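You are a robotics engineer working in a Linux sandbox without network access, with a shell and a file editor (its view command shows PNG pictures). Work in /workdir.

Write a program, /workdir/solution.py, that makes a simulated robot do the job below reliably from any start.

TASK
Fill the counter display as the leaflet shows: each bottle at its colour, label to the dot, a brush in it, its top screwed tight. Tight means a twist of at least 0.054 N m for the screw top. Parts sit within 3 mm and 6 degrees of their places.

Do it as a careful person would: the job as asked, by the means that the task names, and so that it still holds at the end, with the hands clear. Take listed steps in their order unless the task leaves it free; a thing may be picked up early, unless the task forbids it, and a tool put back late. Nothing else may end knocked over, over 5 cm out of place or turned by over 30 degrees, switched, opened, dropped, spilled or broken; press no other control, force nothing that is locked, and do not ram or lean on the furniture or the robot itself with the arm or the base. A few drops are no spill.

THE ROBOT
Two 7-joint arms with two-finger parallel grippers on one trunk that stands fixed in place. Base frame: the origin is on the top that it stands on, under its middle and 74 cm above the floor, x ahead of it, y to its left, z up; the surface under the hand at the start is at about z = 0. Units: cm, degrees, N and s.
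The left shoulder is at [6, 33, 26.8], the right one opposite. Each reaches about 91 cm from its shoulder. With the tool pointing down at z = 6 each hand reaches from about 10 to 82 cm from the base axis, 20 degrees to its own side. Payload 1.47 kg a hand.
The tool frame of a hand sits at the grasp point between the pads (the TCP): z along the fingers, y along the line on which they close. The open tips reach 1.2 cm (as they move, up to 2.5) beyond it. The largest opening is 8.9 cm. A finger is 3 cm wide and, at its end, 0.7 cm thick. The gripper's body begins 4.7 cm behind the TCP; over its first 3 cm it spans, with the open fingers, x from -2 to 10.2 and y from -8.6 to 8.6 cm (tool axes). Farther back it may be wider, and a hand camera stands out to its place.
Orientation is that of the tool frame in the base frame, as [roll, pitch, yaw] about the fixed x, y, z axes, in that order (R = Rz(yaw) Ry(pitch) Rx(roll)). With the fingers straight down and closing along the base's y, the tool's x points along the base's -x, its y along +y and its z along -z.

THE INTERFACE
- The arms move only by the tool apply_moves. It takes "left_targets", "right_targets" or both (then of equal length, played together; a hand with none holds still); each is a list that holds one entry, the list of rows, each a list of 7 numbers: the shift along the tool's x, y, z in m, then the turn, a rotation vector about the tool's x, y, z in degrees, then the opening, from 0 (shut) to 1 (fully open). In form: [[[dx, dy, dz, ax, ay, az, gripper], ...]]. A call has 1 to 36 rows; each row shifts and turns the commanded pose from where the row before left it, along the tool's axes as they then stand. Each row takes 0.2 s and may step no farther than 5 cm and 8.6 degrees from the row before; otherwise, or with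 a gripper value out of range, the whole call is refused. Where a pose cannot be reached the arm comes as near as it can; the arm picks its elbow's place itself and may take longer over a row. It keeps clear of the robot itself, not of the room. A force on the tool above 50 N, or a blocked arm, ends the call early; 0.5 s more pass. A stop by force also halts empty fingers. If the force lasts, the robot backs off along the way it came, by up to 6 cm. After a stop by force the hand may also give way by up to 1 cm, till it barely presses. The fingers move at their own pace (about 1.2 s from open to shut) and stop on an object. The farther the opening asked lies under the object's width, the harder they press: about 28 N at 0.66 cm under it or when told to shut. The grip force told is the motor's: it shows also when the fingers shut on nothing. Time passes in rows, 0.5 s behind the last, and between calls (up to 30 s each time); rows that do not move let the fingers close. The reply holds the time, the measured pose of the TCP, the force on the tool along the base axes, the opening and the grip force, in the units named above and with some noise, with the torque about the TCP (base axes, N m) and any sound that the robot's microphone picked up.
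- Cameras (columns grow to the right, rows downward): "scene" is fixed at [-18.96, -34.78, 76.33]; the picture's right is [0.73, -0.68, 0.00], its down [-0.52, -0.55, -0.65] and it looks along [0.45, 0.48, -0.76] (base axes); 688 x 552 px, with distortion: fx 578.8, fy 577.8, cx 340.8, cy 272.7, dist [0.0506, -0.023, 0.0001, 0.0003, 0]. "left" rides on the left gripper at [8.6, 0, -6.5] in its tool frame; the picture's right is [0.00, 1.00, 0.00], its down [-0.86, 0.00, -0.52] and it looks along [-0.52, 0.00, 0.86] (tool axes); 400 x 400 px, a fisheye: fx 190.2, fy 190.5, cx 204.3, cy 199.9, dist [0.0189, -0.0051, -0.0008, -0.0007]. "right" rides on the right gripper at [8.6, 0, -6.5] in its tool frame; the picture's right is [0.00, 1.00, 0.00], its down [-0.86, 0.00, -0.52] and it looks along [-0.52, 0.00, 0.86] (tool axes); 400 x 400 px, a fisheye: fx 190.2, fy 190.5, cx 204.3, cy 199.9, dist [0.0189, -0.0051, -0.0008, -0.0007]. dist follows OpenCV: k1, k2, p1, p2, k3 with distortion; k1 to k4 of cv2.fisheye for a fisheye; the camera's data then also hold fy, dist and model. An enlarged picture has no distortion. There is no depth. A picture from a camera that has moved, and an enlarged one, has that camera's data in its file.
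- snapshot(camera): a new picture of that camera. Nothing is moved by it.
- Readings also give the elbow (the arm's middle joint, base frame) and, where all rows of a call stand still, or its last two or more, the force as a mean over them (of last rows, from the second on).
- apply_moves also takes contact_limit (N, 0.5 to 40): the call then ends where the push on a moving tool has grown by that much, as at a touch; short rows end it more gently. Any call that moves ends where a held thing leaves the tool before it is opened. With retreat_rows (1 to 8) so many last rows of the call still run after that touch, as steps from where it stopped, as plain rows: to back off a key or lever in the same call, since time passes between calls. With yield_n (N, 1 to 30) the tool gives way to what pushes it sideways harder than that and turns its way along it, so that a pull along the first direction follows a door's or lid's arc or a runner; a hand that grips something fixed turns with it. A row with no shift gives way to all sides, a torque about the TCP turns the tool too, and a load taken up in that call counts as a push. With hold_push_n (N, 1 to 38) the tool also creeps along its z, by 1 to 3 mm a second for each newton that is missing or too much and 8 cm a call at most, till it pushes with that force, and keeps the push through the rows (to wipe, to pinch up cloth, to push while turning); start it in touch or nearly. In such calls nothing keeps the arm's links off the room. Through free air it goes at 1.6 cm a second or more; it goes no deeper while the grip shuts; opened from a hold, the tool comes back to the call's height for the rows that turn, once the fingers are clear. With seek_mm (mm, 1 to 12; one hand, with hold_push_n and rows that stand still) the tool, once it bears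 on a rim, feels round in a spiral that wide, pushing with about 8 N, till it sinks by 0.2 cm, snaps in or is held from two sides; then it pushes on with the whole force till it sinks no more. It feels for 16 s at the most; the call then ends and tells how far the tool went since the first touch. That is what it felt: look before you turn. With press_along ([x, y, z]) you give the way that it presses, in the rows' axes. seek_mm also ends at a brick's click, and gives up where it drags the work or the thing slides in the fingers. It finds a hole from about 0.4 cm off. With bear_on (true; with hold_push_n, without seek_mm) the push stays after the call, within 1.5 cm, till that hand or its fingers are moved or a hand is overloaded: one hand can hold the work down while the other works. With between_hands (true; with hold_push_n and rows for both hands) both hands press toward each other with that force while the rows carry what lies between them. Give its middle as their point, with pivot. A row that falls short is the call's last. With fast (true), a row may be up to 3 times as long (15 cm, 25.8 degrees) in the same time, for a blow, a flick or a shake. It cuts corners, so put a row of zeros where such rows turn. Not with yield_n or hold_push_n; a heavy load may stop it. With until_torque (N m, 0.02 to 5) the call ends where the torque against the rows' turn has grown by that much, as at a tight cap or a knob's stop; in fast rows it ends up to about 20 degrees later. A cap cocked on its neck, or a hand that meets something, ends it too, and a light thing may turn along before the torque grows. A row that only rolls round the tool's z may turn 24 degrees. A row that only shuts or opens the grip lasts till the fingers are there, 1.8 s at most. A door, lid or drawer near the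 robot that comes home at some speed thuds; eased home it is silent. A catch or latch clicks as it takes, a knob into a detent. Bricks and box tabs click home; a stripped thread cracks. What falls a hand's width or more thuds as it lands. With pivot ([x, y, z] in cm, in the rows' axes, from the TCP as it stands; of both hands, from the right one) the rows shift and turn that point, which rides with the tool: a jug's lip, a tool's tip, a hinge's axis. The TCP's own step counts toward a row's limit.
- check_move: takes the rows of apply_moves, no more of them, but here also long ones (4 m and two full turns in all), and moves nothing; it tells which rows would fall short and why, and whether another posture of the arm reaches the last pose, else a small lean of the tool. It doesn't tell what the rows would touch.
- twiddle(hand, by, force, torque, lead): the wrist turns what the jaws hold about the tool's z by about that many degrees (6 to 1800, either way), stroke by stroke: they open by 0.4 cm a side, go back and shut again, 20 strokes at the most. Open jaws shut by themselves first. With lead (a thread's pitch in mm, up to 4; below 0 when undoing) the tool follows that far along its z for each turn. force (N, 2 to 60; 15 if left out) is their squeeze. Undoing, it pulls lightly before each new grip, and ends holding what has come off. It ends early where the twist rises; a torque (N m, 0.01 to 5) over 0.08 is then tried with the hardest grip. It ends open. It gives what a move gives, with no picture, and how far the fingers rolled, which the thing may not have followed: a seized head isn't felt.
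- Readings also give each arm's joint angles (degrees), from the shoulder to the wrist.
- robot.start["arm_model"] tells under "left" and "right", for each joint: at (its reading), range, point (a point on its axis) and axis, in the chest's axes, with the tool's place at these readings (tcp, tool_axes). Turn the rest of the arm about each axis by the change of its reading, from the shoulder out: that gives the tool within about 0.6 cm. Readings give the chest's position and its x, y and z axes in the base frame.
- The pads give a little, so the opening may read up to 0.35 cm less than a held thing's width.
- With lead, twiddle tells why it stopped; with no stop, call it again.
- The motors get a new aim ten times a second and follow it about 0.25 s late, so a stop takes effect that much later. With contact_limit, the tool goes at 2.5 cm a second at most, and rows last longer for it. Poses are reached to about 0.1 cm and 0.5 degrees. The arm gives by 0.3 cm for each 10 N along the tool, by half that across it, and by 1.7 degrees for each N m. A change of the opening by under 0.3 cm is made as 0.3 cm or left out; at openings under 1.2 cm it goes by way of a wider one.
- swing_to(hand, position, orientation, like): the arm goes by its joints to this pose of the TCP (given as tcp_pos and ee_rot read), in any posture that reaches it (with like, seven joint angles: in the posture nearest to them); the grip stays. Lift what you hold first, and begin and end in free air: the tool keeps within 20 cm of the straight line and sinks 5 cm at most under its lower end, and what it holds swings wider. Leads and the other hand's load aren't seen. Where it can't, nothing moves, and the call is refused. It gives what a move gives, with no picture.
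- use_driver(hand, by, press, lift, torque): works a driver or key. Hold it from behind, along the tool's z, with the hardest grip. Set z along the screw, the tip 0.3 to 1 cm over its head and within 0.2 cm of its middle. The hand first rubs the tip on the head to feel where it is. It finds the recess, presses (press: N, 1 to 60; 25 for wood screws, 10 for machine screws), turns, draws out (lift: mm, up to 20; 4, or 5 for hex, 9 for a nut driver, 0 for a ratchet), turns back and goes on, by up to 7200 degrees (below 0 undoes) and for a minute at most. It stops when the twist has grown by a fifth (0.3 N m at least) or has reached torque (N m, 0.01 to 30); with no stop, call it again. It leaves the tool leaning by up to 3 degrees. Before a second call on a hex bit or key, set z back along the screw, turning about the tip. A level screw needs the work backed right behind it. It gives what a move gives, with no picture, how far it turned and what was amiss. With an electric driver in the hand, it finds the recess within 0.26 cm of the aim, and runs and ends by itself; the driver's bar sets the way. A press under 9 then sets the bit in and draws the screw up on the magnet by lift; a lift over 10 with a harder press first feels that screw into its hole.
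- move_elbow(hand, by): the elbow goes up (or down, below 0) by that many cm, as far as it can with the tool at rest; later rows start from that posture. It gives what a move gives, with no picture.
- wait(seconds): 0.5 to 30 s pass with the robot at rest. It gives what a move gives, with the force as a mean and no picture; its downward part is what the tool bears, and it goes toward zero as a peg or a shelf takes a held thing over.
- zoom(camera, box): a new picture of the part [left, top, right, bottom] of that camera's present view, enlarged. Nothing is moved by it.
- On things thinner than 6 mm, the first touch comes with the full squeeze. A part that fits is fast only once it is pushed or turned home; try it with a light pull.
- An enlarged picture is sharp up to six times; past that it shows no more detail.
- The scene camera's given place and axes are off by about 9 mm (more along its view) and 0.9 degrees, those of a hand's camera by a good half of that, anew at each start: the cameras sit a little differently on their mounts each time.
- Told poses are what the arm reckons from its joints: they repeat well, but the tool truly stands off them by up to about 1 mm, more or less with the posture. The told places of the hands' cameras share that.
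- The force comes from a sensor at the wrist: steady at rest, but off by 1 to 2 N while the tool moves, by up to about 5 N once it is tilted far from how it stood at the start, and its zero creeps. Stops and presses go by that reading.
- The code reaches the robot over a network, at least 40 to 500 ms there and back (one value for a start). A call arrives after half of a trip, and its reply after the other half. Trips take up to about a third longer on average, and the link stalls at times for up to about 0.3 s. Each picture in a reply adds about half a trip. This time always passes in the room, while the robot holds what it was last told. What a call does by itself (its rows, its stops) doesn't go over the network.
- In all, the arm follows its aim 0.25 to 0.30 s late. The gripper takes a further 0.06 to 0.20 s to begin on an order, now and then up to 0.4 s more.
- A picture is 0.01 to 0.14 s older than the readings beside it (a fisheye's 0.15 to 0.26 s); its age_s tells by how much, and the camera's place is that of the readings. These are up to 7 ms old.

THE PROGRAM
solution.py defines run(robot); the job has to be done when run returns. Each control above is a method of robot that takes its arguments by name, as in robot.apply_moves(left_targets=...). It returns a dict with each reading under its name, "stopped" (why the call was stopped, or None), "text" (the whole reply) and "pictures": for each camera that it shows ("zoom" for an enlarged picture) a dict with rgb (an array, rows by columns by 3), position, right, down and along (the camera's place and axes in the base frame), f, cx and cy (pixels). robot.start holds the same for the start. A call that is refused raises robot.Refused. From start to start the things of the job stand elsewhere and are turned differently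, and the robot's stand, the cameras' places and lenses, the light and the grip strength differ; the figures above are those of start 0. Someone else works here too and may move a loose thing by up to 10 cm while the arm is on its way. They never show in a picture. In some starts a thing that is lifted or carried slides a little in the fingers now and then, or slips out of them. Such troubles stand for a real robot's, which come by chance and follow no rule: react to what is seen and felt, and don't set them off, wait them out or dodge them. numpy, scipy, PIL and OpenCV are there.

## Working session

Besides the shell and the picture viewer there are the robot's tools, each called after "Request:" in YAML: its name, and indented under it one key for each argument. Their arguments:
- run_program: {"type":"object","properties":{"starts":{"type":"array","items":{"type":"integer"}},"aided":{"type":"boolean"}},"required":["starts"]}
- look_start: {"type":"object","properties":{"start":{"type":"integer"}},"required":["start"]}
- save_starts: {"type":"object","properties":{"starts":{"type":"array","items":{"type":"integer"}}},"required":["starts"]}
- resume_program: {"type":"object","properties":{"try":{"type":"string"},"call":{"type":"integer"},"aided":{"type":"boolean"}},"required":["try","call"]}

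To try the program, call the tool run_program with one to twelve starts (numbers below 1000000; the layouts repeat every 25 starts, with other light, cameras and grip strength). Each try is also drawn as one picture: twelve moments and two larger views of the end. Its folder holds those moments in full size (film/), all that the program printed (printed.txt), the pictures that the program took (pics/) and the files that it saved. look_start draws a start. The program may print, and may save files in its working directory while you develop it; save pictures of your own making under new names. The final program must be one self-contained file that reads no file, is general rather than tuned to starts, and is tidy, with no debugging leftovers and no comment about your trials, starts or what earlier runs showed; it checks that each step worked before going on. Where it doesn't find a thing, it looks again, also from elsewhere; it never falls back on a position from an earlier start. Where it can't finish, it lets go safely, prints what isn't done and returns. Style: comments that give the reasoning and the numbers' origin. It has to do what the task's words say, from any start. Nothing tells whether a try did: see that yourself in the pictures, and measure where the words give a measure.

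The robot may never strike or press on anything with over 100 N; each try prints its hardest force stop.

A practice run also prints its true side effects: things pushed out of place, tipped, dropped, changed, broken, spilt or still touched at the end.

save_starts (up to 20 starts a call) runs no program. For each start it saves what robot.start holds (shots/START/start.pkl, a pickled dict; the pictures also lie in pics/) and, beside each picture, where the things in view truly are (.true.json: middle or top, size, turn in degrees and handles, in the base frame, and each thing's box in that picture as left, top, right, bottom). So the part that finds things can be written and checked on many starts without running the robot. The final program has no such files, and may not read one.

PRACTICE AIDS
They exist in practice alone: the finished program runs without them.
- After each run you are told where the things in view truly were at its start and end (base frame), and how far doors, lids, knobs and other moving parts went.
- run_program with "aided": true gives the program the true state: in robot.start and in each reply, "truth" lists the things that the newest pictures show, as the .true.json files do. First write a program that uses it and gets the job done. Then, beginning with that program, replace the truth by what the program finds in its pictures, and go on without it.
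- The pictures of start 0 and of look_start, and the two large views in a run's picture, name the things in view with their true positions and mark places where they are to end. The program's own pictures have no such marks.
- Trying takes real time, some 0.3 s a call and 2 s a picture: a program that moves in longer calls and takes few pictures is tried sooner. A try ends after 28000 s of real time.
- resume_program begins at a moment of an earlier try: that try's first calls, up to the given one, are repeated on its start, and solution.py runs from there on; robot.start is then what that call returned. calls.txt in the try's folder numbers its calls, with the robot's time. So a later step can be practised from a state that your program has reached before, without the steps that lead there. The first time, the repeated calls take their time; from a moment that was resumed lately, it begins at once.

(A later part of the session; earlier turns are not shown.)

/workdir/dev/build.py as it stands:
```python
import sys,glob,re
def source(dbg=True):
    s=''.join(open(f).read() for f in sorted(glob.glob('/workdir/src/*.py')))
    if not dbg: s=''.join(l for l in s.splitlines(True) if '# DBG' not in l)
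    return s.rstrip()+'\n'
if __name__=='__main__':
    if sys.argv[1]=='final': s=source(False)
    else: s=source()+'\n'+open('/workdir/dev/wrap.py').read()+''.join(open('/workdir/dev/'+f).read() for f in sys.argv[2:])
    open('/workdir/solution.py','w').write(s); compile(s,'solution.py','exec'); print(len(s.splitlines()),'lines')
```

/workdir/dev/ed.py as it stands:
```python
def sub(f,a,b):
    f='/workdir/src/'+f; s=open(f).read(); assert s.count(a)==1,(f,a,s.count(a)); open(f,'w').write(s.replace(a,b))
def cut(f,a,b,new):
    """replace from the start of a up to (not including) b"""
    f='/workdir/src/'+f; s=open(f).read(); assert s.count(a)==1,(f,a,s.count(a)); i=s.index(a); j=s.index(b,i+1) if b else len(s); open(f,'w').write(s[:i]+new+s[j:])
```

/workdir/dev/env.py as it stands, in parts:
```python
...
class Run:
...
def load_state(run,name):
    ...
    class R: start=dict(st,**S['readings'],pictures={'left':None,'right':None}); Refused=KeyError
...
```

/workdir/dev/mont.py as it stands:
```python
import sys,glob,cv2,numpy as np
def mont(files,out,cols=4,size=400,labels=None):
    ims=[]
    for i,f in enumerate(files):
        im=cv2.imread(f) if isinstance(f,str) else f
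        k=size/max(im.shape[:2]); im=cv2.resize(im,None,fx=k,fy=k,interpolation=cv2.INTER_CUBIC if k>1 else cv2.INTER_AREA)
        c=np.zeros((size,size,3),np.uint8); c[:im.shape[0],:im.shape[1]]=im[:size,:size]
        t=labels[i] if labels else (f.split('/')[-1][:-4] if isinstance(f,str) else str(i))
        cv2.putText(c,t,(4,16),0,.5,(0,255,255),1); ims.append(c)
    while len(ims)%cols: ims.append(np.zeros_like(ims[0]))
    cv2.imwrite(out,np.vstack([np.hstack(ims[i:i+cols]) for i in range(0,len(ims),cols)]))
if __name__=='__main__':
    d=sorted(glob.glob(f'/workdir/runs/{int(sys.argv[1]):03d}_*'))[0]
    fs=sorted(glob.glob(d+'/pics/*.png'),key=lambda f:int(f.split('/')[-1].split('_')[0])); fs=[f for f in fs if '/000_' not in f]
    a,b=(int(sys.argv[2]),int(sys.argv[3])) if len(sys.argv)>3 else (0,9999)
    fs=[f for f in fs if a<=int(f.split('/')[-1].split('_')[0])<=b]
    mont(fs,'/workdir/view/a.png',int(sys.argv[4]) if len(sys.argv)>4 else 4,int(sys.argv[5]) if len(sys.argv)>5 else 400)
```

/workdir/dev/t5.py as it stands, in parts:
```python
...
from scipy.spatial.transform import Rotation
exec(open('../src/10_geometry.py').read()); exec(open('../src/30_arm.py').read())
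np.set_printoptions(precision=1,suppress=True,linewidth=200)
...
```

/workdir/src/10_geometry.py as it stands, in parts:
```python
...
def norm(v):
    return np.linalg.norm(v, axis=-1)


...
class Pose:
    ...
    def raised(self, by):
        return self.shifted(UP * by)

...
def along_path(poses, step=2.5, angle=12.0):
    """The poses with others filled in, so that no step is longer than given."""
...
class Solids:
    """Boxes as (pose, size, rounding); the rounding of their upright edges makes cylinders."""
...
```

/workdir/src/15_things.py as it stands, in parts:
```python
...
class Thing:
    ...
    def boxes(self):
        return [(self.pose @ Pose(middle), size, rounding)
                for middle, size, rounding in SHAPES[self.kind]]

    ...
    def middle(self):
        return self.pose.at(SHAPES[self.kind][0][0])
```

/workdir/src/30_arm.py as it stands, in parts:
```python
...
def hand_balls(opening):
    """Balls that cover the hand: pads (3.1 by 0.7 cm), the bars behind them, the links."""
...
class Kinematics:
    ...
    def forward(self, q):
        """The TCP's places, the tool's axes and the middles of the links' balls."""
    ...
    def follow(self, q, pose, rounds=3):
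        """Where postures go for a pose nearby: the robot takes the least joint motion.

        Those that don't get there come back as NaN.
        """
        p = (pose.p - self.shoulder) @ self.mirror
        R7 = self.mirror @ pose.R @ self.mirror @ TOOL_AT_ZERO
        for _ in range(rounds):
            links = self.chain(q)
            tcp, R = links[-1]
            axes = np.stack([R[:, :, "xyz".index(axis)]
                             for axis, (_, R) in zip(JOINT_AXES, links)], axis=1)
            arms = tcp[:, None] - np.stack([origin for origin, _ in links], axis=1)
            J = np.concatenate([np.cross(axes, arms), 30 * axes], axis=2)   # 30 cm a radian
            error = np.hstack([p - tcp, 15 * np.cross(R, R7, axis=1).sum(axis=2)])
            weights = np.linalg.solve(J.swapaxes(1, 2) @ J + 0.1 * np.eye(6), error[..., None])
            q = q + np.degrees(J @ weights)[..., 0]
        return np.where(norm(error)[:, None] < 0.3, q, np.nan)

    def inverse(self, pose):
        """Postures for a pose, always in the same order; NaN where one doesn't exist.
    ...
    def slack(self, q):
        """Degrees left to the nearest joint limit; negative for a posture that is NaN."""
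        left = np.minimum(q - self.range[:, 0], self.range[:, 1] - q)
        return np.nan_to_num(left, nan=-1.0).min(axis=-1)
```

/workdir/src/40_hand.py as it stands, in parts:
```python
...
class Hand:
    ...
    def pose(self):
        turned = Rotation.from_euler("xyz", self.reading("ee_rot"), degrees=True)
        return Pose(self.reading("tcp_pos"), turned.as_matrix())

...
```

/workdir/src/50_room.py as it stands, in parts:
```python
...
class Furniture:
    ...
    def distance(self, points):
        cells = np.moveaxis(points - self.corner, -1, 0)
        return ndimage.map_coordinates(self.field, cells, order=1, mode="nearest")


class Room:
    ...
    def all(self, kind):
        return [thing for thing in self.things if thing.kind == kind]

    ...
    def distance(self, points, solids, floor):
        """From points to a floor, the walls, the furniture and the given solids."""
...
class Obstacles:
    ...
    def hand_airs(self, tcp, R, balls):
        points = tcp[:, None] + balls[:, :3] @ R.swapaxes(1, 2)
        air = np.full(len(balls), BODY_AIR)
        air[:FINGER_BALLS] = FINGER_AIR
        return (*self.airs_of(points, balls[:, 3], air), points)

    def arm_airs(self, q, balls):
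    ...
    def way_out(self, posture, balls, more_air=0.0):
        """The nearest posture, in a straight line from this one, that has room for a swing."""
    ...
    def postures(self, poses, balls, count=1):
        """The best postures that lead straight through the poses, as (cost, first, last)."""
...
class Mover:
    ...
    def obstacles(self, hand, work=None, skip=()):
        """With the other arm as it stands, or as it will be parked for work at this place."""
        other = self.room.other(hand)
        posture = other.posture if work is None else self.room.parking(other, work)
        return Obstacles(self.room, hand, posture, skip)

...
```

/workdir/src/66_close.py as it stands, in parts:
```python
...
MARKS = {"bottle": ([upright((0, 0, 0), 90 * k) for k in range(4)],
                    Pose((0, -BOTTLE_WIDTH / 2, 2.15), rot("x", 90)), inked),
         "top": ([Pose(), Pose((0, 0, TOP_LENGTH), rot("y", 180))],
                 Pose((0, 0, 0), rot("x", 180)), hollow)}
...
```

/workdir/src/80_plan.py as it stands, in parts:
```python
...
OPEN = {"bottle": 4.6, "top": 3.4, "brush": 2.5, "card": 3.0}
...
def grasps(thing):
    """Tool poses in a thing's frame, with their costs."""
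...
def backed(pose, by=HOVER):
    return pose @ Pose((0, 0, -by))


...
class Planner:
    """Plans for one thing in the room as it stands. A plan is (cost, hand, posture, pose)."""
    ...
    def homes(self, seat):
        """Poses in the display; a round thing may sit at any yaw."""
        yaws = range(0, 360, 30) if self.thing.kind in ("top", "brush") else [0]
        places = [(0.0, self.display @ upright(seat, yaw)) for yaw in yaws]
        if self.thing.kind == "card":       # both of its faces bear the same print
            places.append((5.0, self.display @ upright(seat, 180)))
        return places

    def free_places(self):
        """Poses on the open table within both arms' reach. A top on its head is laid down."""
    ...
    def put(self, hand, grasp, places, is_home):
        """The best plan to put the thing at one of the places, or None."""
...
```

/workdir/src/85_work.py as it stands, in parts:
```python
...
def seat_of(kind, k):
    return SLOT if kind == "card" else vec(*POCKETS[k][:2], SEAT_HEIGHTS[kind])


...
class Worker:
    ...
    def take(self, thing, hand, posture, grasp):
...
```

```bash
cd /workdir; cat > dev/tr.sh <<'E'
#!/bin/bash
# tr.sh RUN START [from_time] [to_time] [exclude regex]
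f=$(ls -d /workdir/runs/$(printf %03d $1)_start$2)/trace.txt
awk -v a=${3:-0} -v b=${4:-999999} '($1+0>=a && $1+0<=b) || $1!~/^[0-9]/' $f | grep -v "every row is in reach\|${5:-recognise}" | sed 's/  */ /g; s/\[ /[/g; s/\. / /g; s/\.\]/]/g; s/ \]/]/g' | cut -c1-${W:-150}
E
chmod +x dev/tr.sh; dev/tr.sh 22 14 795 | head -60; echo; dev/tr.sh 22 3 740 9999 "recognise\|confirm" | head -70
```

```text
795 dots [4, 5] [-0.01 -0.02 0] -0.0
800 feel brush 0.0 0.0 -0.01 [0.01 0.01 0.01] [0.3 0.2 0.4]
806 confirm top 0.93 [-0.02 0.12 0] 0.25 0.82
806 marks top [nan 0.04]
806 TROUBLE no hand can take the top
810 confirm top 0.92 [0.07 0.07 0] 0.08 0.82
810 marks top [1.12 nan]
810 TROUBLE no hand can take the top
822 confirm top 0.95 [0 0.1 0] 0.01 0.82
822 marks top [2.83 nan]
822 TROUBLE no hand can take the top
827 confirm top 0.95 [0.02 0.08 0] 0.12 0.82
827 marks top [nan -0.02]
827 TROUBLE no hand can take the top
838 confirm top 0.89 [-0.14 -0.04 0] 0.15 0.82
838 marks top [nan 0.15]
838 TROUBLE no hand can take the top
841 confirm top 0.94 [-0.07 0.06 0] 0.02 0.82
841 marks top [1.18 nan]
841 TROUBLE no hand can take the top
841 TROUBLE no hand can take the top
841 TROUBLE no hand can take the top
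841 TROUBLE no hand can take the top
841 TROUBLE no hand can take the top
841 TROUBLE no hand can take the top
841 TROUBLE no hand can take the top
841 TROUBLE no hand can take the top
841 TROUBLE no hand can take the top
841 TROUBLE no hand can take the top
841 TROUBLE no hand can take the top
841 TROUBLE no hand can take the top
841 TROUBLE no hand can take the top
841 TROUBLE no hand can take the top
841 TROUBLE no hand can take the top
841 TROUBLE no hand can take the top
841 TROUBLE no hand can take the top
841 TROUBLE no hand can take the top
841 TROUBLE no hand can take the top
850 confirm card 0.97 [-0.12 0.08 -0] 2.29 0.82
850 TAKE card 0 [34.74 -9.45 6.1] left 1.14 lean 0.03 [56 11 -0 112 -0 58 -48]
855 confirm card 0.97 [-0.05 -0.14 0] 0.08 0.91
861 gripped card left 0.15 [0.06 -0.04 0.04]
862 INSERT 0.78 [45 -55 -0 161 -0 74 54]
867 dots [1, 2, 3, 4] [0.03 0.07 0] -0.02
874 corner 0.0 -0.29 [0.1 -0.1 0.5] [0.02 0 0.01]
875 wall [-0.1 -0.8 0.2] [-0.08 0 -0.02]
877 level stopped in row 7 (left hand): the force on the tool changed by as much as was asked; the commanded pose now lies on the row's line, as far a
880 wall [-0.9 -0.7 0.1] [-0.15 0.06 0.01]
883 level None [0.4 -1.1 0.9] [-0.08 0.05 0.08] [-0.1 -0.2 -0.06]
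886 card down 0.65 [0.6 -0.5 -0.5] [-0.04 -0.07 0.05]
889 wall [-4 -1.6 2.3] [-0.12 0.31 -0.02]
890 level stopped in row 3 (left hand): the force on the tool changed by as much as was asked; the commanded pose now lies on the row's line, as far a
892 TROUBLE the card doesn't go down into the slot
892 INSERT 0.58 [45 -55 -0 161 -0 74 54]
894 dots [1, 2, 3, 4] [-0 -0.01 0] 0.0
900 corner 0.0 0.12 [0.6 -0.1 0.8] [0.01 0.03 0.01]
905 corner -0.07 -0.31 [0.2 -0.1 0.2] [0.04 0.03 0.01]
907 wall [0 0.2 0.1] [-0.03 -0.02 0.01]
909 level stopped in row 6 (left hand): the force on the tool changed by as much as was asked; the commanded pose now lies on the row's line, as far a
912 wall [-4.9 -0.8 2.5] [-0.08 0.37 0]

748 gripped brush right 1.19 [0.04 0.02 -0.01]
750 INSERT 1.63 [7 -72 9 176 -7 74 86]
754 dots [0, 1] [0.03 0.03 0] 0.0
761 feel brush 0.0 0.0 -0.05 [0.03 0.03 0.06] [0.6 -0.9 -0.4]
765 TAKE brush 1 [20.65 -41.34 5.5] right 3.58 lean 15.0 [-29 -45 9 165 -0 73 156]
784 gripped brush right 1.19 [0.01 -0.04 0.02]
786 INSERT 1.57 [22 -70 9 175 -7 73 87]
792 dots [0, 1, 2, 3] [-0.02 -0.03 0] -0.01
799 feel brush 0.0 0.0 -0.02 [0.03 -0.08 0.03] [0.4 -1 -0.1]
803 TAKE brush 2 [24.65 -44.84 5.5] right 3.43 lean 15.0 [-25 -31 1 157 -6 67 158]
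822 gripped brush right 1.19 [0.03 -0.01 0.02]
824 INSERT 1.58 [56 -70 -14 175 -29 73 88]
829 dots [1, 2, 3, 4] [0.01 0.01 0] 0.01
836 feel brush 0.0 0.0 -0.03 [0.01 -0 0.03] [0.5 -1.3 0.4]
840 TAKE brush 3 [20.65 -44.84 5.5] right 3.21 lean 15.0 [-21 -43 -4 165 -13 71 147]
858 gripped brush right 1.19 [-0.06 0.05 -0]
860 INSERT 1.18 [44 -60 8 174 -8 59 66]
866 dots [2, 3, 4, 5] [0.02 0.01 0] 0.02
872 feel brush 0.0 0.0 0.0 [-0.01 -0.03 -0] [0.4 -1.3 0.5]
876 TAKE brush 4 [20.65 -48.34 5.5] right 2.78 lean 0.03 [-46 -53 0 171 0 62 -1]
895 gripped brush right 1.19 [-0.01 -0.01 -0.01]
897 INSERT 1.14 [48 -40 -0 163 -0 57 32]
902 dots [3, 4, 5] [0.01 -0.02 0] -0.0
909 feel brush 0.0 0.0 -0.03 [0.04 -0.05 0.03] [-0.1 -0.9 1.3]
913 TAKE brush 5 [24.65 -48.34 5.5] right 2.41 lean 0.03 [-39 -43 0 167 -0 57 6]
930 gripped brush right 1.19 [0.07 0.03 0]
932 INSERT 1.16 [54 -30 0 157 0 53 68]
938 dots [4, 5] [-0 0.02 0] -0.01
945 feel brush 0.0 0.0 -0.0 [0.02 -0 0] [0.1 -1 1.4]
952 marks top [nan 0.02]
952 TROUBLE no hand can take the top
952 TAKE top 0 [18.68 6.33 1.7] left 1.7 lean 0.03 [65 -23 -0 161 0 42 5]
985 gripped top left 1.87 [-0.04 -0.01 -0.03]
987 INSERT 1.12 [75 53 -0 49 0 78 76]
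995 dots [0, 1] [0 -0.04 0] -0.03
1001 feel top 0.0 0.0 0.0 [0.01 -0.01 0] [0 -0.5 0.5]
1005 TEXT apply_moves ['left hand out of reach, approached as far as the arm can: row 9 (row 9: the arm would meet the other arm; short by 0.0 cm and 
1005 TROUBLE the left hand fell short by 0.1 cm
1005 INSERT 1.13 [74 38 -0 75 0 68 45]
1005 REFUSED swing_to it found no way there; nothing moved [13.22 -25 0 55 0 35 0] [-2.1, -24.9, -0.2, 54.7, -0.6, 35.2, 0.0] [60.5, 58.4, 29.4, 55.9,
1005 REFUSED swing_to it found no way there; nothing moved [13.22 -25 0 55 0 35 0] [-2.1, -24.9, -0.2, 54.7, -0.6, 35.2, 0.0] [60.5, 58.4, 29.4, 55.9,
1005 REFUSED swing_to it found no way there; nothing moved [13.22 -25 0 55 0 35 0] [-2.1, -24.9, -0.2, 54.7, -0.6, 35.2, 0.0] [60.5, 58.4, 29.4, 55.9,
1005 REFUSED swing_to it found no way there; nothing moved [13.22 -25 0 55 0 35 0] [-2.1, -24.9, -0.2, 54.7, -0.6, 35.2, 0.0] [60.5, 58.4, 29.4, 55.9,
1005 TROUBLE there is no free way for the right arm
1005 INSERT 1.13 [74 38 -0 75 0 68 45]
1005 REFUSED swing_to it found no way there; nothing moved [13.22 -25 0 55 0 35 0] [-2.1, -24.9, -0.2, 54.7, -0.6, 35.2, 0.0] [60.5, 58.4, 29.4, 55.9,
1005 REFUSED swing_to it found no way there; nothing moved [13.22 -25 0 55 0 35 0] [-2.1, -24.9, -0.2, 54.7, -0.6, 35.2, 0.0] [60.5, 58.4, 29.4, 55.9,
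1005 REFUSED swing_to it found no way there; nothing moved [13.22 -25 0 55 0 35 0] [-2.1, -24.9, -0.2, 54.7, -0.6, 35.2, 0.0] [60.5, 58.4, 29.4, 55.9,
1005 REFUSED swing_to it found no way there; nothing moved [13.22 -25 0 55 0 35 0] [-2.1, -24.9, -0.2, 54.7, -0.6, 35.2, 0.0] [60.5, 58.4, 29.4, 55.9,
1005 TROUBLE there is no free way for the right arm
1005 INSERT 1.13 [74 38 -0 75 0 68 45]
1005 REFUSED swing_to it found no way there; nothing moved [13.22 -25 0 55 0 35 0] [-2.1, -24.9, -0.2, 54.7, -0.6, 35.2, 0.0] [60.5, 58.4, 29.4, 55.9,
1005 REFUSED swing_to it found no way there; nothing moved [13.22 -25 0 55 0 35 0] [-2.1, -24.9, -0.2, 54.7, -0.6, 35.2, 0.0] [60.5, 58.4, 29.4, 55.9,
1005 REFUSED swing_to it found no way there; nothing moved [13.22 -25 0 55 0 35 0] [-2.1, -24.9, -0.2, 54.7, -0.6, 35.2, 0.0] [60.5, 58.4, 29.4, 55.9,
1005 REFUSED swing_to it found no way there; nothing moved [13.22 -25 0 55 0 35 0] [-2.1, -24.9, -0.2, 54.7, -0.6, 35.2, 0.0] [60.5, 58.4, 29.4, 55.9,
1005 TROUBLE there is no free way for the right arm
1005 INSERT 1.13 [74 38 -0 75 0 68 45]
1005 REFUSED swing_to it found no way there; nothing moved [13.22 -25 0 55 0 35 0] [-2.1, -24.9, -0.2, 54.7, -0.6, 35.2, 0.0] [60.5, 58.4, 29.4, 55.9,
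1005 REFUSED swing_to it found no way there; nothing moved [13.22 -25 0 55 0 35 0] [-2.1, -24.9, -0.2, 54.7, -0.6, 35.2, 0.0] [60.5, 58.4, 29.4, 55.9,
1005 REFUSED swing_to it found no way there; nothing moved [13.22 -25 0 55 0 35 0] [-2.1, -24.9, -0.2, 54.7, -0.6, 35.2, 0.0] [60.5, 58.4, 29.4, 55.9,
1005 REFUSED swing_to it found no way there; nothing moved [13.22 -25 0 55 0 35 0] [-2.1, -24.9, -0.2, 54.7, -0.6, 35.2, 0.0] [60.5, 58.4, 29.4, 55.9,
1005 TROUBLE there is no free way for the right arm
1005 INSERT 1.13 [74 38 -0 75 0 68 45]
1005 REFUSED swing_to it found no way there; nothing moved [13.22 -25 0 55 0 35 0] [-2.1, -24.9, -0.2, 54.7, -0.6, 35.2, 0.0] [60.5, 58.4, 29.4, 55.9,
1005 REFUSED swing_to it found no way there; nothing moved [13.22 -25 0 55 0 35 0] [-2.1, -24.9, -0.2, 54.7, -0.6, 35.2, 0.0] [60.5, 58.4, 29.4, 55.9,
1005 REFUSED swing_to it found no way there; nothing moved [13.22 -25 0 55 0 35 0] [-2.1, -24.9, -0.2, 54.7, -0.6, 35.2, 0.0] [60.5, 58.4, 29.4, 55.9,
1005 REFUSED swing_to it found no way there; nothing moved [13.22 -25 0 55 0 35 0] [-2.1, -24.9, -0.2, 54.7, -0.6, 35.2, 0.0] [60.5, 58.4, 29.4, 55.9,
1005 TROUBLE there is no free way for the right arm
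1005 INSERT 1.13 [74 38 -0 75 0 68 45]
1005 REFUSED swing_to it found no way there; nothing moved [13.22 -25 0 55 0 35 0] [-2.1, -24.9, -0.2, 54.7, -0.6, 35.2, 0.0] [60.5, 58.4, 29.4, 55.9,
```

```bash
cd /workdir; sed -i 's/ | cut -c1/ | awk '"'"'{k=$2 $3 $4 $5 $6} k!=p \&\& k!=pp \&\& k!=ppp {print} {ppp=pp; pp=p; p=k}'"'"' | cut -c1/' dev/tr.sh; dev/tr.sh 22 0 225 420 "recognise" | grep -v "feel\|dots\|INSERT\|gripped" | head -30; echo; dev/tr.sh 22 0 700 1100 "recognise\|confirm" | head -34; echo; dev/tr.sh 22 9 880 1200 "recognise\|confirm" | grep -A22 "TAKE top" | head -50
```

```text
241 confirm bottle 0.82 [0.01 0.01 0] 1.55 0.82
241 marks bottle [nan nan nan 0.08]
244 confirm bottle 0.89 [-0.02 -0.03 0] 0.43 0.82
244 marks bottle [nan nan 0.08 0.12]
248 confirm bottle 0.88 [0.08 -0.07 0] 0.35 0.82
248 marks bottle [2.31 0.08 0.12 nan]
248 TAKE bottle 5 [17.57 -14.7 1.85] left 1.39 lean 0.03 [76 13 -0 122 0 46 -124]
253 confirm bottle 0.88 [0.09 -0.06 0] 0.03 0.87
285 confirm bottle 0.89 [0 0.13 0] 0.06 0.82
285 marks bottle [2.09 nan nan nan]
285 TAKE bottle 1 [0.59 -14.21 1.85] left 1.41 lean 0.03 [97 10 0 125 -0 45 -18]
289 confirm bottle 0.92 [-0.04 0.1 0] 0.1 0.87
312 confirm bottle 0.86 [0.05 0.03 0] 0.12 0.82
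312 marks bottle [1.8 nan nan nan]
312 TAKE bottle 2 [37.96 51.99 1.85] left 1.36 lean 0.03 [-31 -8 0 147 0 41 129]
316 confirm bottle 0.86 [0.06 0.06 0] 0.24 0.87
348 confirm bottle 0.73 [-0.16 -0 0] 0.03 0.82
348 marks bottle [nan nan nan 0.15]
357 confirm bottle 0.74 [-0.22 -0.03 0] 2.43 0.82
357 marks bottle [nan nan 0.15 0.13]
357 TAKE bottle 4 [43.9 57.11 1.85] left 5.09 lean 30.0 [-45 9 -15 138 -117 -30 -110]
371 confirm bottle 0.47 [0.81 -0.18 0] 0.58 0.52
371 TROUBLE a bottle isn't where it was
388 spots [0.85 0.78 0.78 0.75 0.67 0.62 0.62 0.61 0.59 0.57 0.56 0.38 0.34 0.16 0.16 0.16 0.16 0.15]
405 confirm bottle 0.72 [-0.14 -0.01 0] 0.28 0.82
405 marks bottle [nan nan nan 0.13]
417 confirm bottle 0.74 [-0.25 -0.03 0] 2.08 0.82
417 marks bottle [nan nan 0.13 0.15]
417 TAKE bottle 4 [43.9 57.13 1.85] left 5.1 lean 30.0 [-44 9 -16 138 -117 -30 -110]
 File "solution.py", line 2186, in run

707 marks bottle [nan nan nan 0.16]
718 marks bottle [nan nan 0.16 0.16]
718 TAKE bottle 4 [43.91 57.12 1.85] left 5.1 lean 30.0 [-44 9 -15 138 -117 -30 -110]
731 TROUBLE a bottle isn't where it was
748 spots [0.85 0.78 0.78 0.75 0.66 0.66 0.64 0.61 0.6 0.59 0.58 0.54 0.39 0.3 0.16 0.16 0.16 0.16]
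765 marks bottle [nan nan nan 0.15]
775 marks bottle [nan nan 0.15 0.13]
775 TAKE bottle 4 [43.91 57.1 1.85] left 5.09 lean 30.0 [-44 9 -15 138 -117 -30 -110]
788 TROUBLE a bottle isn't where it was
805 spots [0.85 0.79 0.78 0.75 0.64 0.63 0.61 0.61 0.6 0.57 0.54 0.38 0.33 0.16 0.16 0.16 0.16 0.15]
822 marks bottle [nan nan nan 0.14]
835 marks bottle [nan nan 0.14 0.15]
835 TAKE bottle 4 [43.89 57.15 1.85] left 5.1 lean 30.0 [-44 9 -16 138 -117 -30 -110]
848 TROUBLE a bottle isn't where it was
866 spots [0.85 0.78 0.78 0.75 0.62 0.62 0.62 0.61 0.6 0.6 0.59 0.59 0.4 0.29 0.16 0.16 0.16 0.16]
883 marks bottle [nan nan nan 0.15]
894 marks bottle [nan nan 0.15 0.16]
894 TAKE bottle 4 [43.92 57.14 1.85] left 5.1 lean 30.0 [-43 9 -16 138 -116 -30 -110]
907 TROUBLE a bottle isn't where it was
921 spots [0.85 0.8 0.77 0.73 0.66 0.62 0.62 0.62 0.62 0.61 0.6 0.57 0.38 0.35 0.33 0.16 0.16 0.16]
938 marks bottle [nan nan nan 0.15]
949 marks bottle [nan nan 0.15 0.14]
949 TAKE bottle 4 [43.93 57.13 1.85] left 5.1 lean 30.0 [-44 9 -16 138 -117 -30 -110]
962 TROUBLE a bottle isn't where it was
980 spots [0.85 0.77 0.76 0.75 0.67 0.65 0.63 0.63 0.61 0.58 0.57 0.52 0.38 0.38 0.37 0.16 0.16 0.16]
997 marks bottle [nan nan nan 0.17]
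1008 marks bottle [nan nan 0.17 0.15]
1008 TAKE bottle 4 [43.9 57.12 1.85] left 5.1 lean 30.0 [-43 9 -16 138 -117 -30 -111]
1020 TROUBLE a bottle isn't where it was
1039 spots [0.84 0.8 0.79 0.75 0.69 0.63 0.63 0.6 0.57 0.57 0.36 0.36 0.34 0.16 0.16 0.16 0.16 0.15]
1056 marks bottle [nan nan nan 0.1]
1068 marks bottle [nan nan 0.1 0.16]
1068 TAKE bottle 4 [43.92 57.14 1.85] left 5.1 lean 30.0 [-44 9 -16 138 -117 -30 -110]
1081 TROUBLE a bottle isn't where it was

900 TAKE top 1 [21.63 26.71 1.7] right 2.12 lean 0.03 [75 35 -0 88 0 57 0]
926 gripped top right 1.88 [-0.01 0.03 0.05]
928 INSERT 1.55 [59 19 0 104 -0 57 -80]
933 dots [0, 1, 2, 3] [0.07 0.09 0] 0.01
939 feel top 0.0 0.0 0.02 [-0 0.01 -0.02] [0.2 0.6 0.8]
943 TEXT apply_moves ['stopped in row 9 (right hand): the torque grew by the amount asked; the commanded pose is now the measured one']
943 stroke 270 147.91 stopped in row 9 (right hand): the torque grew by the amount asked; the commanded pose is now the measured one -0.0 [0 0 0.7] 9.
945 creep 152.91 -0.0
947 creep 157.91 -0.0
949 creep 162.91 0.01
951 creep 167.91 0.01
953 creep 172.91 0.01
955 creep 177.91 0.01
957 creep 182.91 -0.0
959 creep 187.91 -0.0
961 creep 192.91 0.01
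963 creep 197.91 0.01
965 creep 202.91 -0.0
967 creep 207.91 0.01
969 creep 212.91 -0.0
971 creep 217.91 0.01
973 creep 222.91 0.01
975 creep 227.91 0.01
```

```bash
cd /workdir; dev/tr.sh 22 9 250 720 "recognise" | grep -v "feel\|dots\|INSERT\|gripped" | head -48; cd dev; cat > u5.py <<'E'
from env import *
job=load_state('/workdir/runs/022_start14','trouble_806'); room=job.room
th=[t for t in room.all('top') if t.is_oriented and not t.is_upright][0]; print(th.pose.p,th.pose.R[:,2])
G=list(grasps(th)); print(len(G))
pl=Planner(room,job.mover,th)
for c,g in G:
    tool=th.pose@g; b=hand_balls(OPEN['top'])
    for h in room.hands:
        ob=job.mover.obstacles(h,th.middle,[th]); a=ob.hand_airs(tool.p[None],tool.R[None],b)
        P=ob.postures([backed(tool),tool,tool.raised(7)],b)
        print(h.side,round(c,2),tool.p,tool.R[:,2],tool.R[:,0],a[0],a[1],[p[0] for p in P], P and pl.put(h,g,pl.free_places(),False))
E
python3 u5.py
```

```text
258 confirm bottle 0.81 [-0.03 -0.05 0] 1.15 0.82
258 marks bottle [nan 0.22 nan nan]
262 confirm bottle 0.82 [-0.11 0.05 0] 0.12 0.82
262 marks bottle [nan nan 0.26 0.22]
268 confirm bottle 0.9 [-0.06 -0.01 0] 0.13 0.82
268 marks bottle [2.43 nan 0.26 0.22]
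268 TAKE bottle 3 [16.22 43.06 1.85] left 4.34 lean 0.03 [-71 -26 19 162 -168 -44 150]
282 confirm bottle 0.89 [-0.08 -0.05 0] 0.26 0.87
301 REFUSED swing_to it found no way there; nothing moved [106.35 -0.73 -28.78 137.21 -21.09 12.1 115.72] [26.2, -12.3, 1.6, 147.1, -72.3, -25.9, 142.
301 TROUBLE there is no free way for the left arm
352 confirm bottle 0.79 [0.01 0.01 0] 0.58 0.82
352 marks bottle [nan nan 0.05 0.05]
362 confirm bottle 0.84 [0.07 -0.05 0] 0.17 0.82
362 marks bottle [nan 0.06 0.05 0.05]
362 TAKE bottle 1 [8.81 -16.98 1.85] left 1.57 lean 0.03 [87 14 0 119 -0 46 -147]
367 confirm bottle -0.0 [0.2 0 0] 0.0 0.87
367 TROUBLE a bottle isn't where it was
382 REFUSED swing_to it found no way there; nothing moved [48.9 -25 0 55 0 35 0] [109.1, -24.9, -0.3, 54.6, -0.5, 35.5, 0.2] [103.7, 14.6, -1.8, 87.6,
382 view failed there is no free way for the right arm
396 spots [0.95 0.93 0.77 0.77 0.76 0.76 0.75 0.75 0.74 0.73 0.72 0.7 0.69 0.69 0.63 0.61 0.6 0.59]
408 confirm bottle 0.57 [0.21 0.21 0] 0.46 0.82
408 marks bottle [nan nan nan 0.08]
412 confirm bottle 0.71 [-0.08 0 0] 0.17 0.82
412 marks bottle [nan nan 0.08 0.05]
418 confirm bottle 0.76 [-0.03 -0.05 0] 0.19 0.82
418 marks bottle [nan 0.05 0.08 0.05]
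418 TAKE bottle 1 [11.54 -8.92 1.85] left 6.25 lean 0.03 [82 1 0 137 -0 42 120]
430 confirm bottle 0.78 [-0.07 -0.05 0] 0.29 0.87
460 REFUSED swing_to it found no way there; nothing moved [-53.52 -49.24 33.86 82.58 -54.97 98.49 -38.83] [1.3, -20.8, 16.6, 66.4, -8.5, 93.2, 13.0] [
467 confirm bottle 0.87 [-0.06 -0.06 0] 0.23 0.82
467 marks bottle [nan nan 0.1 nan]
475 confirm bottle 0.91 [-0.05 0.1 0] 0.25 0.82
475 marks bottle [3.22 nan 0.1 nan]
475 TAKE bottle 5 [29 -23.45 1.85] left 2.04 lean 0.03 [68 33 -0 90 0 56 -26]
482 confirm bottle 0.9 [-0.08 0.04 0] 0.17 0.87
516 confirm bottle 0.74 [-0.08 -0.02 0] 0.34 0.82
516 marks bottle [nan 0.14 nan nan]
522 confirm bottle 0.68 [-0.16 0.06 0] 2.46 0.82
522 marks bottle [2.6 nan nan 0.14]
522 TAKE bottle 0 [9.01 47.45 1.85] left 5.22 lean 15.0 [-117 -35 -6 171 -163 -44 -96]
532 TEXT apply_moves ["left hand out of reach, approached as far as the arm can: row 2 (row 2: the arm would meet the robot's body; short by 0.5 cm an
533 confirm bottle 0.75 [0 0.05 0] 0.24 0.73
535 TROUBLE the left hand fell short by 2.2 cm
543 confirm bottle 0.83 [-0.01 -0.04 0] 0.32 0.82
543 marks bottle [2.48 nan nan nan]
543 TAKE bottle 2 [26.71 54.47 1.85] left 1.54 lean 0.03 [-46 -23 -0 161 -0 42 19]
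548 confirm bottle 0.79 [-0.09 -0.2 0] 0.03 0.87
601 confirm bottle 0.79 [0.04 0 0] 1.2 0.82Traceback (most recent call last):
  File "/workdir/dev/u5.py", line 2, in <module>
    job=load_state('/workdir/runs/022_start14','trouble_806'); room=job.room
  File "/workdir/dev/env.py", line 27, in load_state
    d=run.d if hasattr(run,'d') else run; S=pickle.load(open(sorted(glob.glob(f'{d}/state_{name}*.pkl'))[0],'rb')); st=pickle.load(open(d+'/log.pkl','rb'))['start']
                                                             ~~~~~~~~~~~~~~~~~~~~~~~~~~~~~~~~~~~~~~~~~~~^^^
IndexError: list index out of range
```

```bash
cd /workdir; ls runs/022_start14 runs/022_start9 | tr '\n' ' '; cd dev; cat > pics.py <<'E'
from env import *
# pics.py RUN START t0 t1 [filter tag] [cols] [size]
r=Run(f'/workdir/runs/{int(sys.argv[1]):03d}_start{sys.argv[2]}'); tag=sys.argv[5] if len(sys.argv)>5 else ''
I=[i for i,e in enumerate(r.log) if float(sys.argv[3])<=e['t']<=float(sys.argv[4]) and (not tag or e['tag'] in tag.split(',') or e['up'] in tag.split(','))]
mont([r.files[i] for i in I][:30],'/workdir/view/a.png',int(sys.argv[6]) if len(sys.argv)>6 else 5,int(sys.argv[7]) if len(sys.argv)>7 else 280,['%d %d %s'%(i,r.log[i]['t'],r.log[i]['tag'] if r.log[i]['tag']!='close_up' else r.log[i]['up']) for i in I])
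E
python3 pics.py 22 9 345 470
```

```text
runs/022_start14: calls.txt film film.png log.pkl pics printed.txt solution.py state_seen_220.pkl state_trouble_255.pkl state_trouble_479.pkl state_trouble_486.pkl state_trouble_805.pkl state_trouble_809.pkl state_trouble_821.pkl state_trouble_826.pkl state_trouble_837.pkl state_trouble_840.pkl trace.txt  runs/022_start9: calls.txt film film.png log.pkl pics printed.txt solution.py state_seen_252.pkl state_trouble_1066.pkl state_trouble_1129.pkl state_trouble_1133.pkl state_trouble_301.pkl state_trouble_367.pkl state_trouble_535.pkl state_trouble_661.pkl state_trouble_670.pkl state_trouble_679.pkl state_trouble_900.pkl trace.txt 
```

View /workdir/view/a.png

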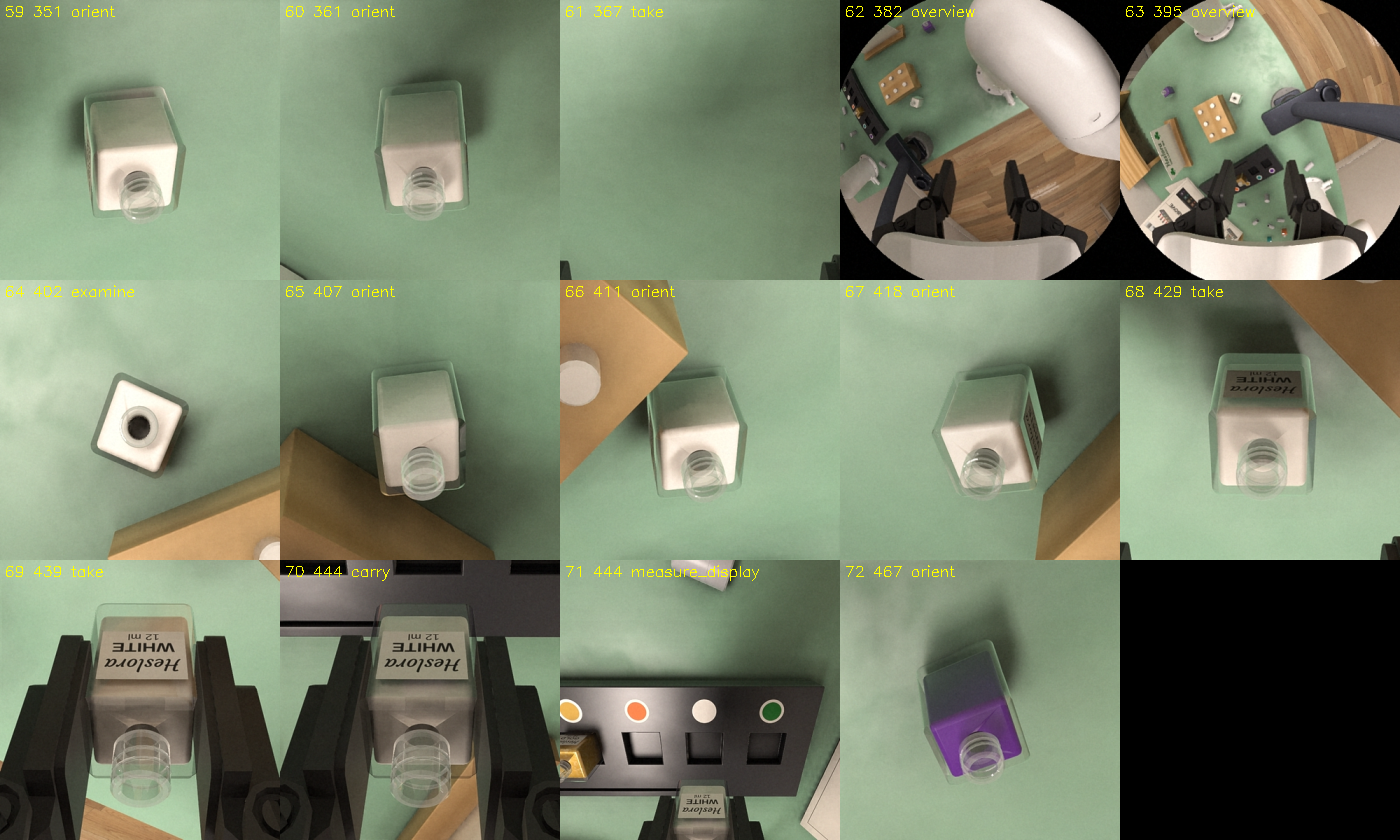

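```bash
cd /workdir/dev; sed -i 's/trouble_806/trouble_805/' u5.py; python3 u5.py 2>&1 | cut -c1-200 | head -20
```

```text
[31.6  30.21  0.95] [ 0.15 -0.99 -0.  ]
6
left 1.0 [32.09 26.96  2.76] [-0.13  0.86 -0.5 ] [-0.07  0.49  0.87] [-3.35] [17.03] [] []
right 1.0 [32.09 26.96  2.76] [-0.13  0.86 -0.5 ] [-0.07  0.49  0.87] [-3.35] [17.03] [] []
left 1.0 [32.09 26.96  2.76] [-0.13  0.86 -0.5 ] [ 0.07 -0.49 -0.87] [-4.04] [17.03] [] []
right 1.0 [32.09 26.96  2.76] [-0.13  0.86 -0.5 ] [ 0.07 -0.49 -0.87] [-4.04] [17.03] [] []
left 0.59 [32.08 27.03  3.03] [-0.11  0.7  -0.71] [-0.11  0.7   0.71] [-1.74] [16.91] [] []
right 0.59 [32.08 27.03  3.03] [-0.11  0.7  -0.71] [-0.11  0.7   0.71] [-1.74] [16.91] [] []
left 0.59 [32.08 27.03  3.03] [-0.11  0.7  -0.71] [ 0.11 -0.7  -0.71] [-3.7] [16.91] [] []
right 0.59 [32.08 27.03  3.03] [-0.11  0.7  -0.71] [ 0.11 -0.7  -0.71] [-3.7] [16.91] [] []
left 0.27 [32.04 27.3   3.11] [-0.07  0.49 -0.87] [-0.13  0.86  0.5 ] [0.25] [16.53] [] []
right 0.27 [32.04 27.3   3.11] [-0.07  0.49 -0.87] [-0.13  0.86  0.5 ] [0.25] [16.53] [] []
left 0.27 [32.04 27.3   3.11] [-0.07  0.49 -0.87] [ 0.13 -0.86 -0.5 ] [-3.] [16.53] [] []
right 0.27 [32.04 27.3   3.11] [-0.07  0.49 -0.87] [ 0.13 -0.86 -0.5 ] [-3.] [16.53] [] []
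```

```bash
cd /workdir/dev; cat >> u5.py <<'E'
print('----')
c,g=G[4]; tool=th.pose@g; h=room.hands[0]; ob=job.mover.obstacles(h,th.middle,[th])
path=along_path([backed(tool),tool,tool.raised(7)],3,20)
r,rb,pts=ob.hand_airs(np.array([p.p for p in path]),np.array([p.R for p in path]),b); print(r,rb)
for t in room.things:
    d=Solids(t.boxes()).distance(pts)-b[:,3]
    if d.min()<1 and t is not th: print(t.kind,t.middle,d.min(),np.unravel_index(d.argmin(),d.shape))
for t in room.all('top'): print(t.middle,t.pose.R[:,2],t.marks)
E
python3 u5.py 2>&1 | cut -c1-200 | sed -n '/----/,$p'
```

```text
----
[5.29 3.67 1.89 0.25 2.59 4.76 6.98] [19.05 18.33 17.64 16.53 17.   17.   17.  ]
[38.1  31.8   0.95] [-1.    0.09  0.  ] [nan nan]
[25.61 32.38  0.95] [0.99 0.12 0.  ] [nan nan]
[15.7  44.05  0.95] [ 1.   -0.05  0.  ] [nan nan]
[31.86 28.53  0.95] [ 0.15 -0.99 -0.  ] [ nan 0.04]
[21.28 41.27  0.95] [-0.09  1.    0.  ] [nan nan]
[40.26 50.55  0.95] [0.49 0.87 0.  ] [nan nan]
```

```bash
cd /workdir/dev; cat >> u5.py <<'E'
first=h.arm.inverse(path[0]); first=first[h.arm.slack(first)>3]; print(len(first)); q=first
for p in path:
    n=h.arm.follow(q,p); fine=(h.arm.slack(n)>2)&(np.abs(n-q).max(axis=1)<30); q=n[fine]; a=np.transpose(ob.arm_airs(q,b)); print(len(q),a.max(axis=0),np.all(a>=(0,.6),axis=1).sum()); q=q[np.all(a>=(0,.6),axis=1)]
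print(q[:3], [ob.way_out(x,b) is None for x in q[:3]])
print(ob.postures([backed(tool),tool,tool.raised(7)],b))
print(pl.free_places()[:1])
E
python3 u5.py 2>&1 | cut -c1-200 | sed -n '/----/,$p' | tail -14
```

```text
[25.61 32.38  0.95] [0.99 0.12 0.  ] [nan nan]
[15.7  44.05  0.95] [ 1.   -0.05  0.  ] [nan nan]
[31.86 28.53  0.95] [ 0.15 -0.99 -0.  ] [ nan 0.04]
[21.28 41.27  0.95] [-0.09  1.    0.  ] [nan nan]
[40.26 50.55  0.95] [0.49 0.87 0.  ] [nan nan]
74
4 [-2.47 17.16] 0
Traceback (most recent call last):
  File "/workdir/dev/u5.py", line 22, in <module>
    n=h.arm.follow(q,p); fine=(h.arm.slack(n)>2)&(np.abs(n-q).max(axis=1)<30); q=n[fine]; a=np.transpose(ob.arm_airs(q,b)); print(len(q),a.max(axis=0),np.all(a>=(0,.6),axis=1).sum()); q=q[np.all(a>=(0
                                                                                                                                         ~~~~~^^^^^^^^
ValueError: zero-size array to reduction operation maximum which has no identity
```

```bash
cd /workdir/dev; python3 - <<'E' 2>&1 | tail -12
from env import *
job=load_state('/workdir/runs/022_start14','trouble_805'); room=job.room
th=[t for t in room.all('top') if t.is_oriented and not t.is_upright][0]
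c,g=list(grasps(th))[4]; p=backed(th.pose@g); h=room.hands[0]
print(np.linalg.det(p.R),p.R@p.R.T-np.eye(3))
f=h.arm.inverse(p); f=f[h.arm.slack(f)>3]; t,R,_=h.arm.forward(f); print(norm(t-p.p).max(),np.abs(R-p.R).max())
n=h.arm.follow(f,p); print(np.isnan(n[:,0]).sum(), f[:5], n[:5], h.arm.range.T)
E
```

```text
 [ 0. -0. -0.]]
3.337471495267141e-14 8.465450562766819e-16
68 [[ 140.92   23.77 -105.17  150.33    0.     56.18  128.91]
 [ 146.32   17.82 -111.07  150.24   -7.15   56.55  134.91]
 [ 157.25   12.04 -122.43  149.97  -14.28   57.71  140.91]
 [-113.38    7.33  147.86  148.9   -28.37   62.63  152.91]
 [ -82.04   13.32  116.78  148.12  -35.29   66.66  158.91]] [[ 139.84   -1.65 -126.01  139.97    6.13   68.38  108.99]
 [    nan     nan     nan     nan     nan     nan     nan]
 [    nan     nan     nan     nan     nan     nan     nan]
 [    nan     nan     nan     nan     nan     nan     nan]
 [    nan     nan     nan     nan     nan     nan     nan]] [[-175. -116. -175.   -3. -175.  -95. -175.]
 [ 175.  118.  175.  181.  175.  178.  175.]]
```

```bash
cd /workdir/dev; python3 - <<'E'
from ed import *
sub('30_arm.py','np.cross(R, R7, axis=1)','np.cross(R, R7[None], axis=1)')
E
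cat > u5.py <<'E'
from env import *
for d,nm in (('022_start14','trouble_805'),('022_start0','seen'),('022_start9','seen'),('022_start3','seen')):
    job=load_state('/workdir/runs/'+d,nm); room=job.room
    for th in room.all('top')+(room.all('bottle') if nm=='seen' else []):
        for flip in ([0,1] if th.kind=='top' and not th.is_upright else [0]):
            if flip: th.pose=th.pose@MARKS['top'][0][1]
            t0=time.time(); pl=Planner(room,job.mover,th); plan=pl.take(pl.homes(seat_of(th.kind,2)),True) if th.is_upright else None; home=bool(plan)
            plan=plan or pl.take(pl.free_places(),False)
            print(d[-2:],th.kind,th.middle.round(),int(th.is_upright),home,plan and (round(plan[0],1),plan[1].side,int(np.degrees(np.arccos(-plan[3].R[2,2]*.99999))),plan[2].round().tolist()),'%.1fs'%(time.time()-t0))
E
python3 u5.py | sed 's/np.float64//g; s/\.0,/,/g' | cut -c1-130
```

```text
14 top [38. 32.  1.] 0 False ((6.5), 'right', 60, [80, 54, -9, 64, -26, 60, -86.0]) 1.7s
14 top [38. 32.  1.] 0 False None 0.0s
14 top [26. 32.  1.] 0 False None 0.0s
14 top [26. 32.  1.] 0 False None 0.0s
14 top [16. 44.  1.] 0 False ((5.9), 'left', 60, [-23, -21, 1, 162, -13, 67, -17.0]) 1.1s
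14 top [16. 44.  1.] 0 False None 0.0s
14 top [32. 29.  1.] 0 False None 0.4s
14 top [32. 29.  1.] 0 False ((5.9), 'left', 60, [-10, -25, -13, 168, 33, 49, 53.0]) 2.0s
14 top [21. 41.  1.] 0 False ((6.1), 'left', 60, [-45, -21, -15, 162, 14, 63, 28.0]) 2.1s
14 top [21. 41.  1.] 0 False ((6.8), 'left', 30, [139, 35, -80, 163, -0, 62, 139.0]) 3.8s
14 top [40. 51.  1.] 0 False None 0.0s
14 top [40. 51.  1.] 0 False ((6.7), 'left', 30, [37, 36, -5, 162, 83, -58, 21.0]) 2.6s
t0 top [26. 50.  1.] 0 False ((8.3), 'left', 60, [11, -57, -67, 162, 133, -36, -19.0]) 0.8s
t0 top [26. 50.  1.] 0 False None 0.0s
t0 top [42. 40.  1.] 0 False None 0.0s
t0 top [42. 40.  1.] 0 False ((8.0), 'left', 60, [42, -49, -65, 172, -98, 41, -98.0]) 1.1s
t0 top [30. 40.  1.] 0 False None 0.2s
t0 top [30. 40.  1.] 0 False ((7.5), 'right', 60, [69, 43, 7, 89, -38, 25, -127.0]) 2.0s
t0 top [21. 51.  1.] 0 False None 0.4s
t0 top [21. 51.  1.] 0 False ((7.1), 'left', 60, [-19, -21, 2, 164, -30, 57, -40.0]) 0.7s
t0 top [21. 45.  2.] 1 True ((2.5), 'left', 0, [49, -47, -63, 159, 131, -59, 147.0]) 2.7s
t0 top [13. 43.  2.] 1 True ((4.1), 'left', 0, [-80, -29, 16, 165, -169, -44, 106.0]) 3.0s
t0 bottle [ 18. -15.   2.] 1 True ((1.4), 'left', 0, [76, 13, 0, 122, -0, 46, 56.0]) 1.0s
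t0 bottle [38. 52.  2.] 1 True ((2.1), 'left', 0, [-31, -8, -0, 147, -0, 41, -141.0]) 0.8s
t0 bottle [12. 56.  2.] 1 True ((1.8), 'left', 0, [-76, -38, 0, 170, 0, 48, -105.0]) 1.4s
t0 bottle [25. 67.  2.] 1 True ((1.6), 'left', 0, [-61, -4, -0, 143, -0, 41, -79.0]) 0.7s
t0 bottle [44. 57.  2.] 1 True ((4.5), 'left', 30, [-84, -11, 48, 153, 75, 23, 82.0]) 0.3s
t0 bottle [  1. -14.   2.] 1 True ((1.4), 'left', 0, [97, 10, -0, 125, 0, 45, 72.0]) 0.8s
t9 top [33. 26.  1.] 0 False ((7.2), 'right', 60, [79, 44, -0, 79, -34, 63, -69.0]) 1.2s
t9 top [33. 26.  1.] 0 False None 0.0s
t9 top [35. 40.  1.] 0 False None 0.0s
t9 top [35. 40.  1.] 0 False ((6.1), 'right', 60, [81, 52, -10, 71, -23, 39, -116.0]) 1.3s
t9 top [ 2. 22.  1.] 0 False None 0.0s
t9 top [ 2. 22.  1.] 0 False ((6.0), 'right', 30, [-2, -68, 115, 112, 0, 45, 104.0]) 2.8s
t9 top [30. 47.  1.] 0 False ((6.8), 'left', 60, [-6, -6, -48, 148, 22, 58, 37.0]) 0.8s
t9 top [30. 47.  1.] 0 False ((6.4), 'left', 60, [2, -18, -4, 162, -40, 51, -47.0]) 2.4s
t9 top [24. 44.  1.] 0 False ((7.2), 'left', 60, [-84, -33, 14, 171, 40, 62, 38.0]) 0.9s
t9 top [24. 44.  1.] 0 False ((6.2), 'left', 60, [-11, -17, 9, 159, -21, 61, -32.0]) 0.7s
t9 top [22. 27.  2.] 1 True ((0.9), 'right', 0, [75, 35, 0, 88, -0, 57, -15.0]) 1.8s
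t9 bottle [ 29. -23.   2.] 1 True ((1.9), 'left', 0, [68, 33, -0, 90, 0, 56, -26.0]) 1.1s
t9 bottle [16. 43.  2.] 1 True ((3.1), 'left', 15, [-43, -42, 3, 170, 0, 66, -8.0]) 1.7s
t9 bottle [27. 54.  2.] 1 True ((1.8), 'left', 0, [-46, -23, -0, 161, 0, 42, -71.0]) 1.5s
t9 bottle [37. 59.  2.] 1 True ((3.5), 'left', 15, [-52, -4, 4, 145, 24, 39, -96.0]) 0.9s
t9 bottle [ 9. 47.  2.] 1 True ((3.4), 'left', 15, [-46, -46, -20, 171, -21, 69, -10.0]) 1.8s
t9 bottle [  9. -17.   2.] 1 True ((2.1), 'left', 0, [87, 14, -0, 119, 0, 46, 33.0]) 1.6s
t3 top [31.  4.  1.] 0 False ((3.9), 'right', 60, [68, 35, -5, 91, -8, 82, -20.0]) 3.2s
t3 top [31.  4.  1.] 0 False ((5.0), 'right', 60, [52, 12, -24, 140, -110, -32, -119.0]) 2.3s
t3 top [36.  9.  1.] 0 False ((4.6), 'right', 60, [65, 19, 5, 120, -44, 49, -61.0]) 2.9s
t3 top [36.  9.  1.] 0 False None 0.0s
t3 top [ 39. -16.   1.] 0 False None 0.0s
t3 top [ 39. -16.   1.] 0 False ((3.5), 'left', 60, [69, 31, 1, 100, -39, 55, -66.0]) 1.1s
t3 top [22. -1.  1.] 0 False ((4.9), 'right', 60, [104, 5, -20, 138, -31, 56, -42.0]) 1.7s
t3 top [22. -1.  1.] 0 False ((4.8), 'right', 60, [-50, 29, 90, 145, -0, 43, 74.0]) 1.4s
t3 top [11. -2.  2.] 1 True ((4.5), 'right', 0, [82, -18, -0, 158, -0, 41, 82.0]) 3.3s
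t3 top [19.  6.  2.] 1 True ((1.3), 'right', 0, [72, 0, -0, 139, 0, 41, -18.0]) 1.4s
t3 bottle [38. -1.  2.] 1 True ((1.9), 'left', 0, [46, 9, -0, 126, 0, 44, -100.0]) 1.3s
t3 bottle [14. 15.  2.] 1 True ((2.4), 'right', 15, [46, 9, 28, 131, 17, 38, 97.0]) 1.6s
t3 bottle [ 19. -62.   2.] 1 True ((2.2), 'right', 15, [-31, -6, -25, 142, -15, 55, -31.0]) 1.0s
t3 bottle [27. 20.  2.] 1 True ((2.2), 'right', 15, [57, 22, 5, 111, 18, 43, 98.0]) 1.4s
t3 bottle [ 7. 12.  2.] 1 True ((2.7), 'right', 15, [87, 14, -7, 119, 16, 57, 43.0]) 1.6s
t3 bottle [ 11. -45.   2.] 1 True ((3.9), 'right', 15, [-35, -9, -7, 154, 168, -49, 156.0]) 0.8s
```

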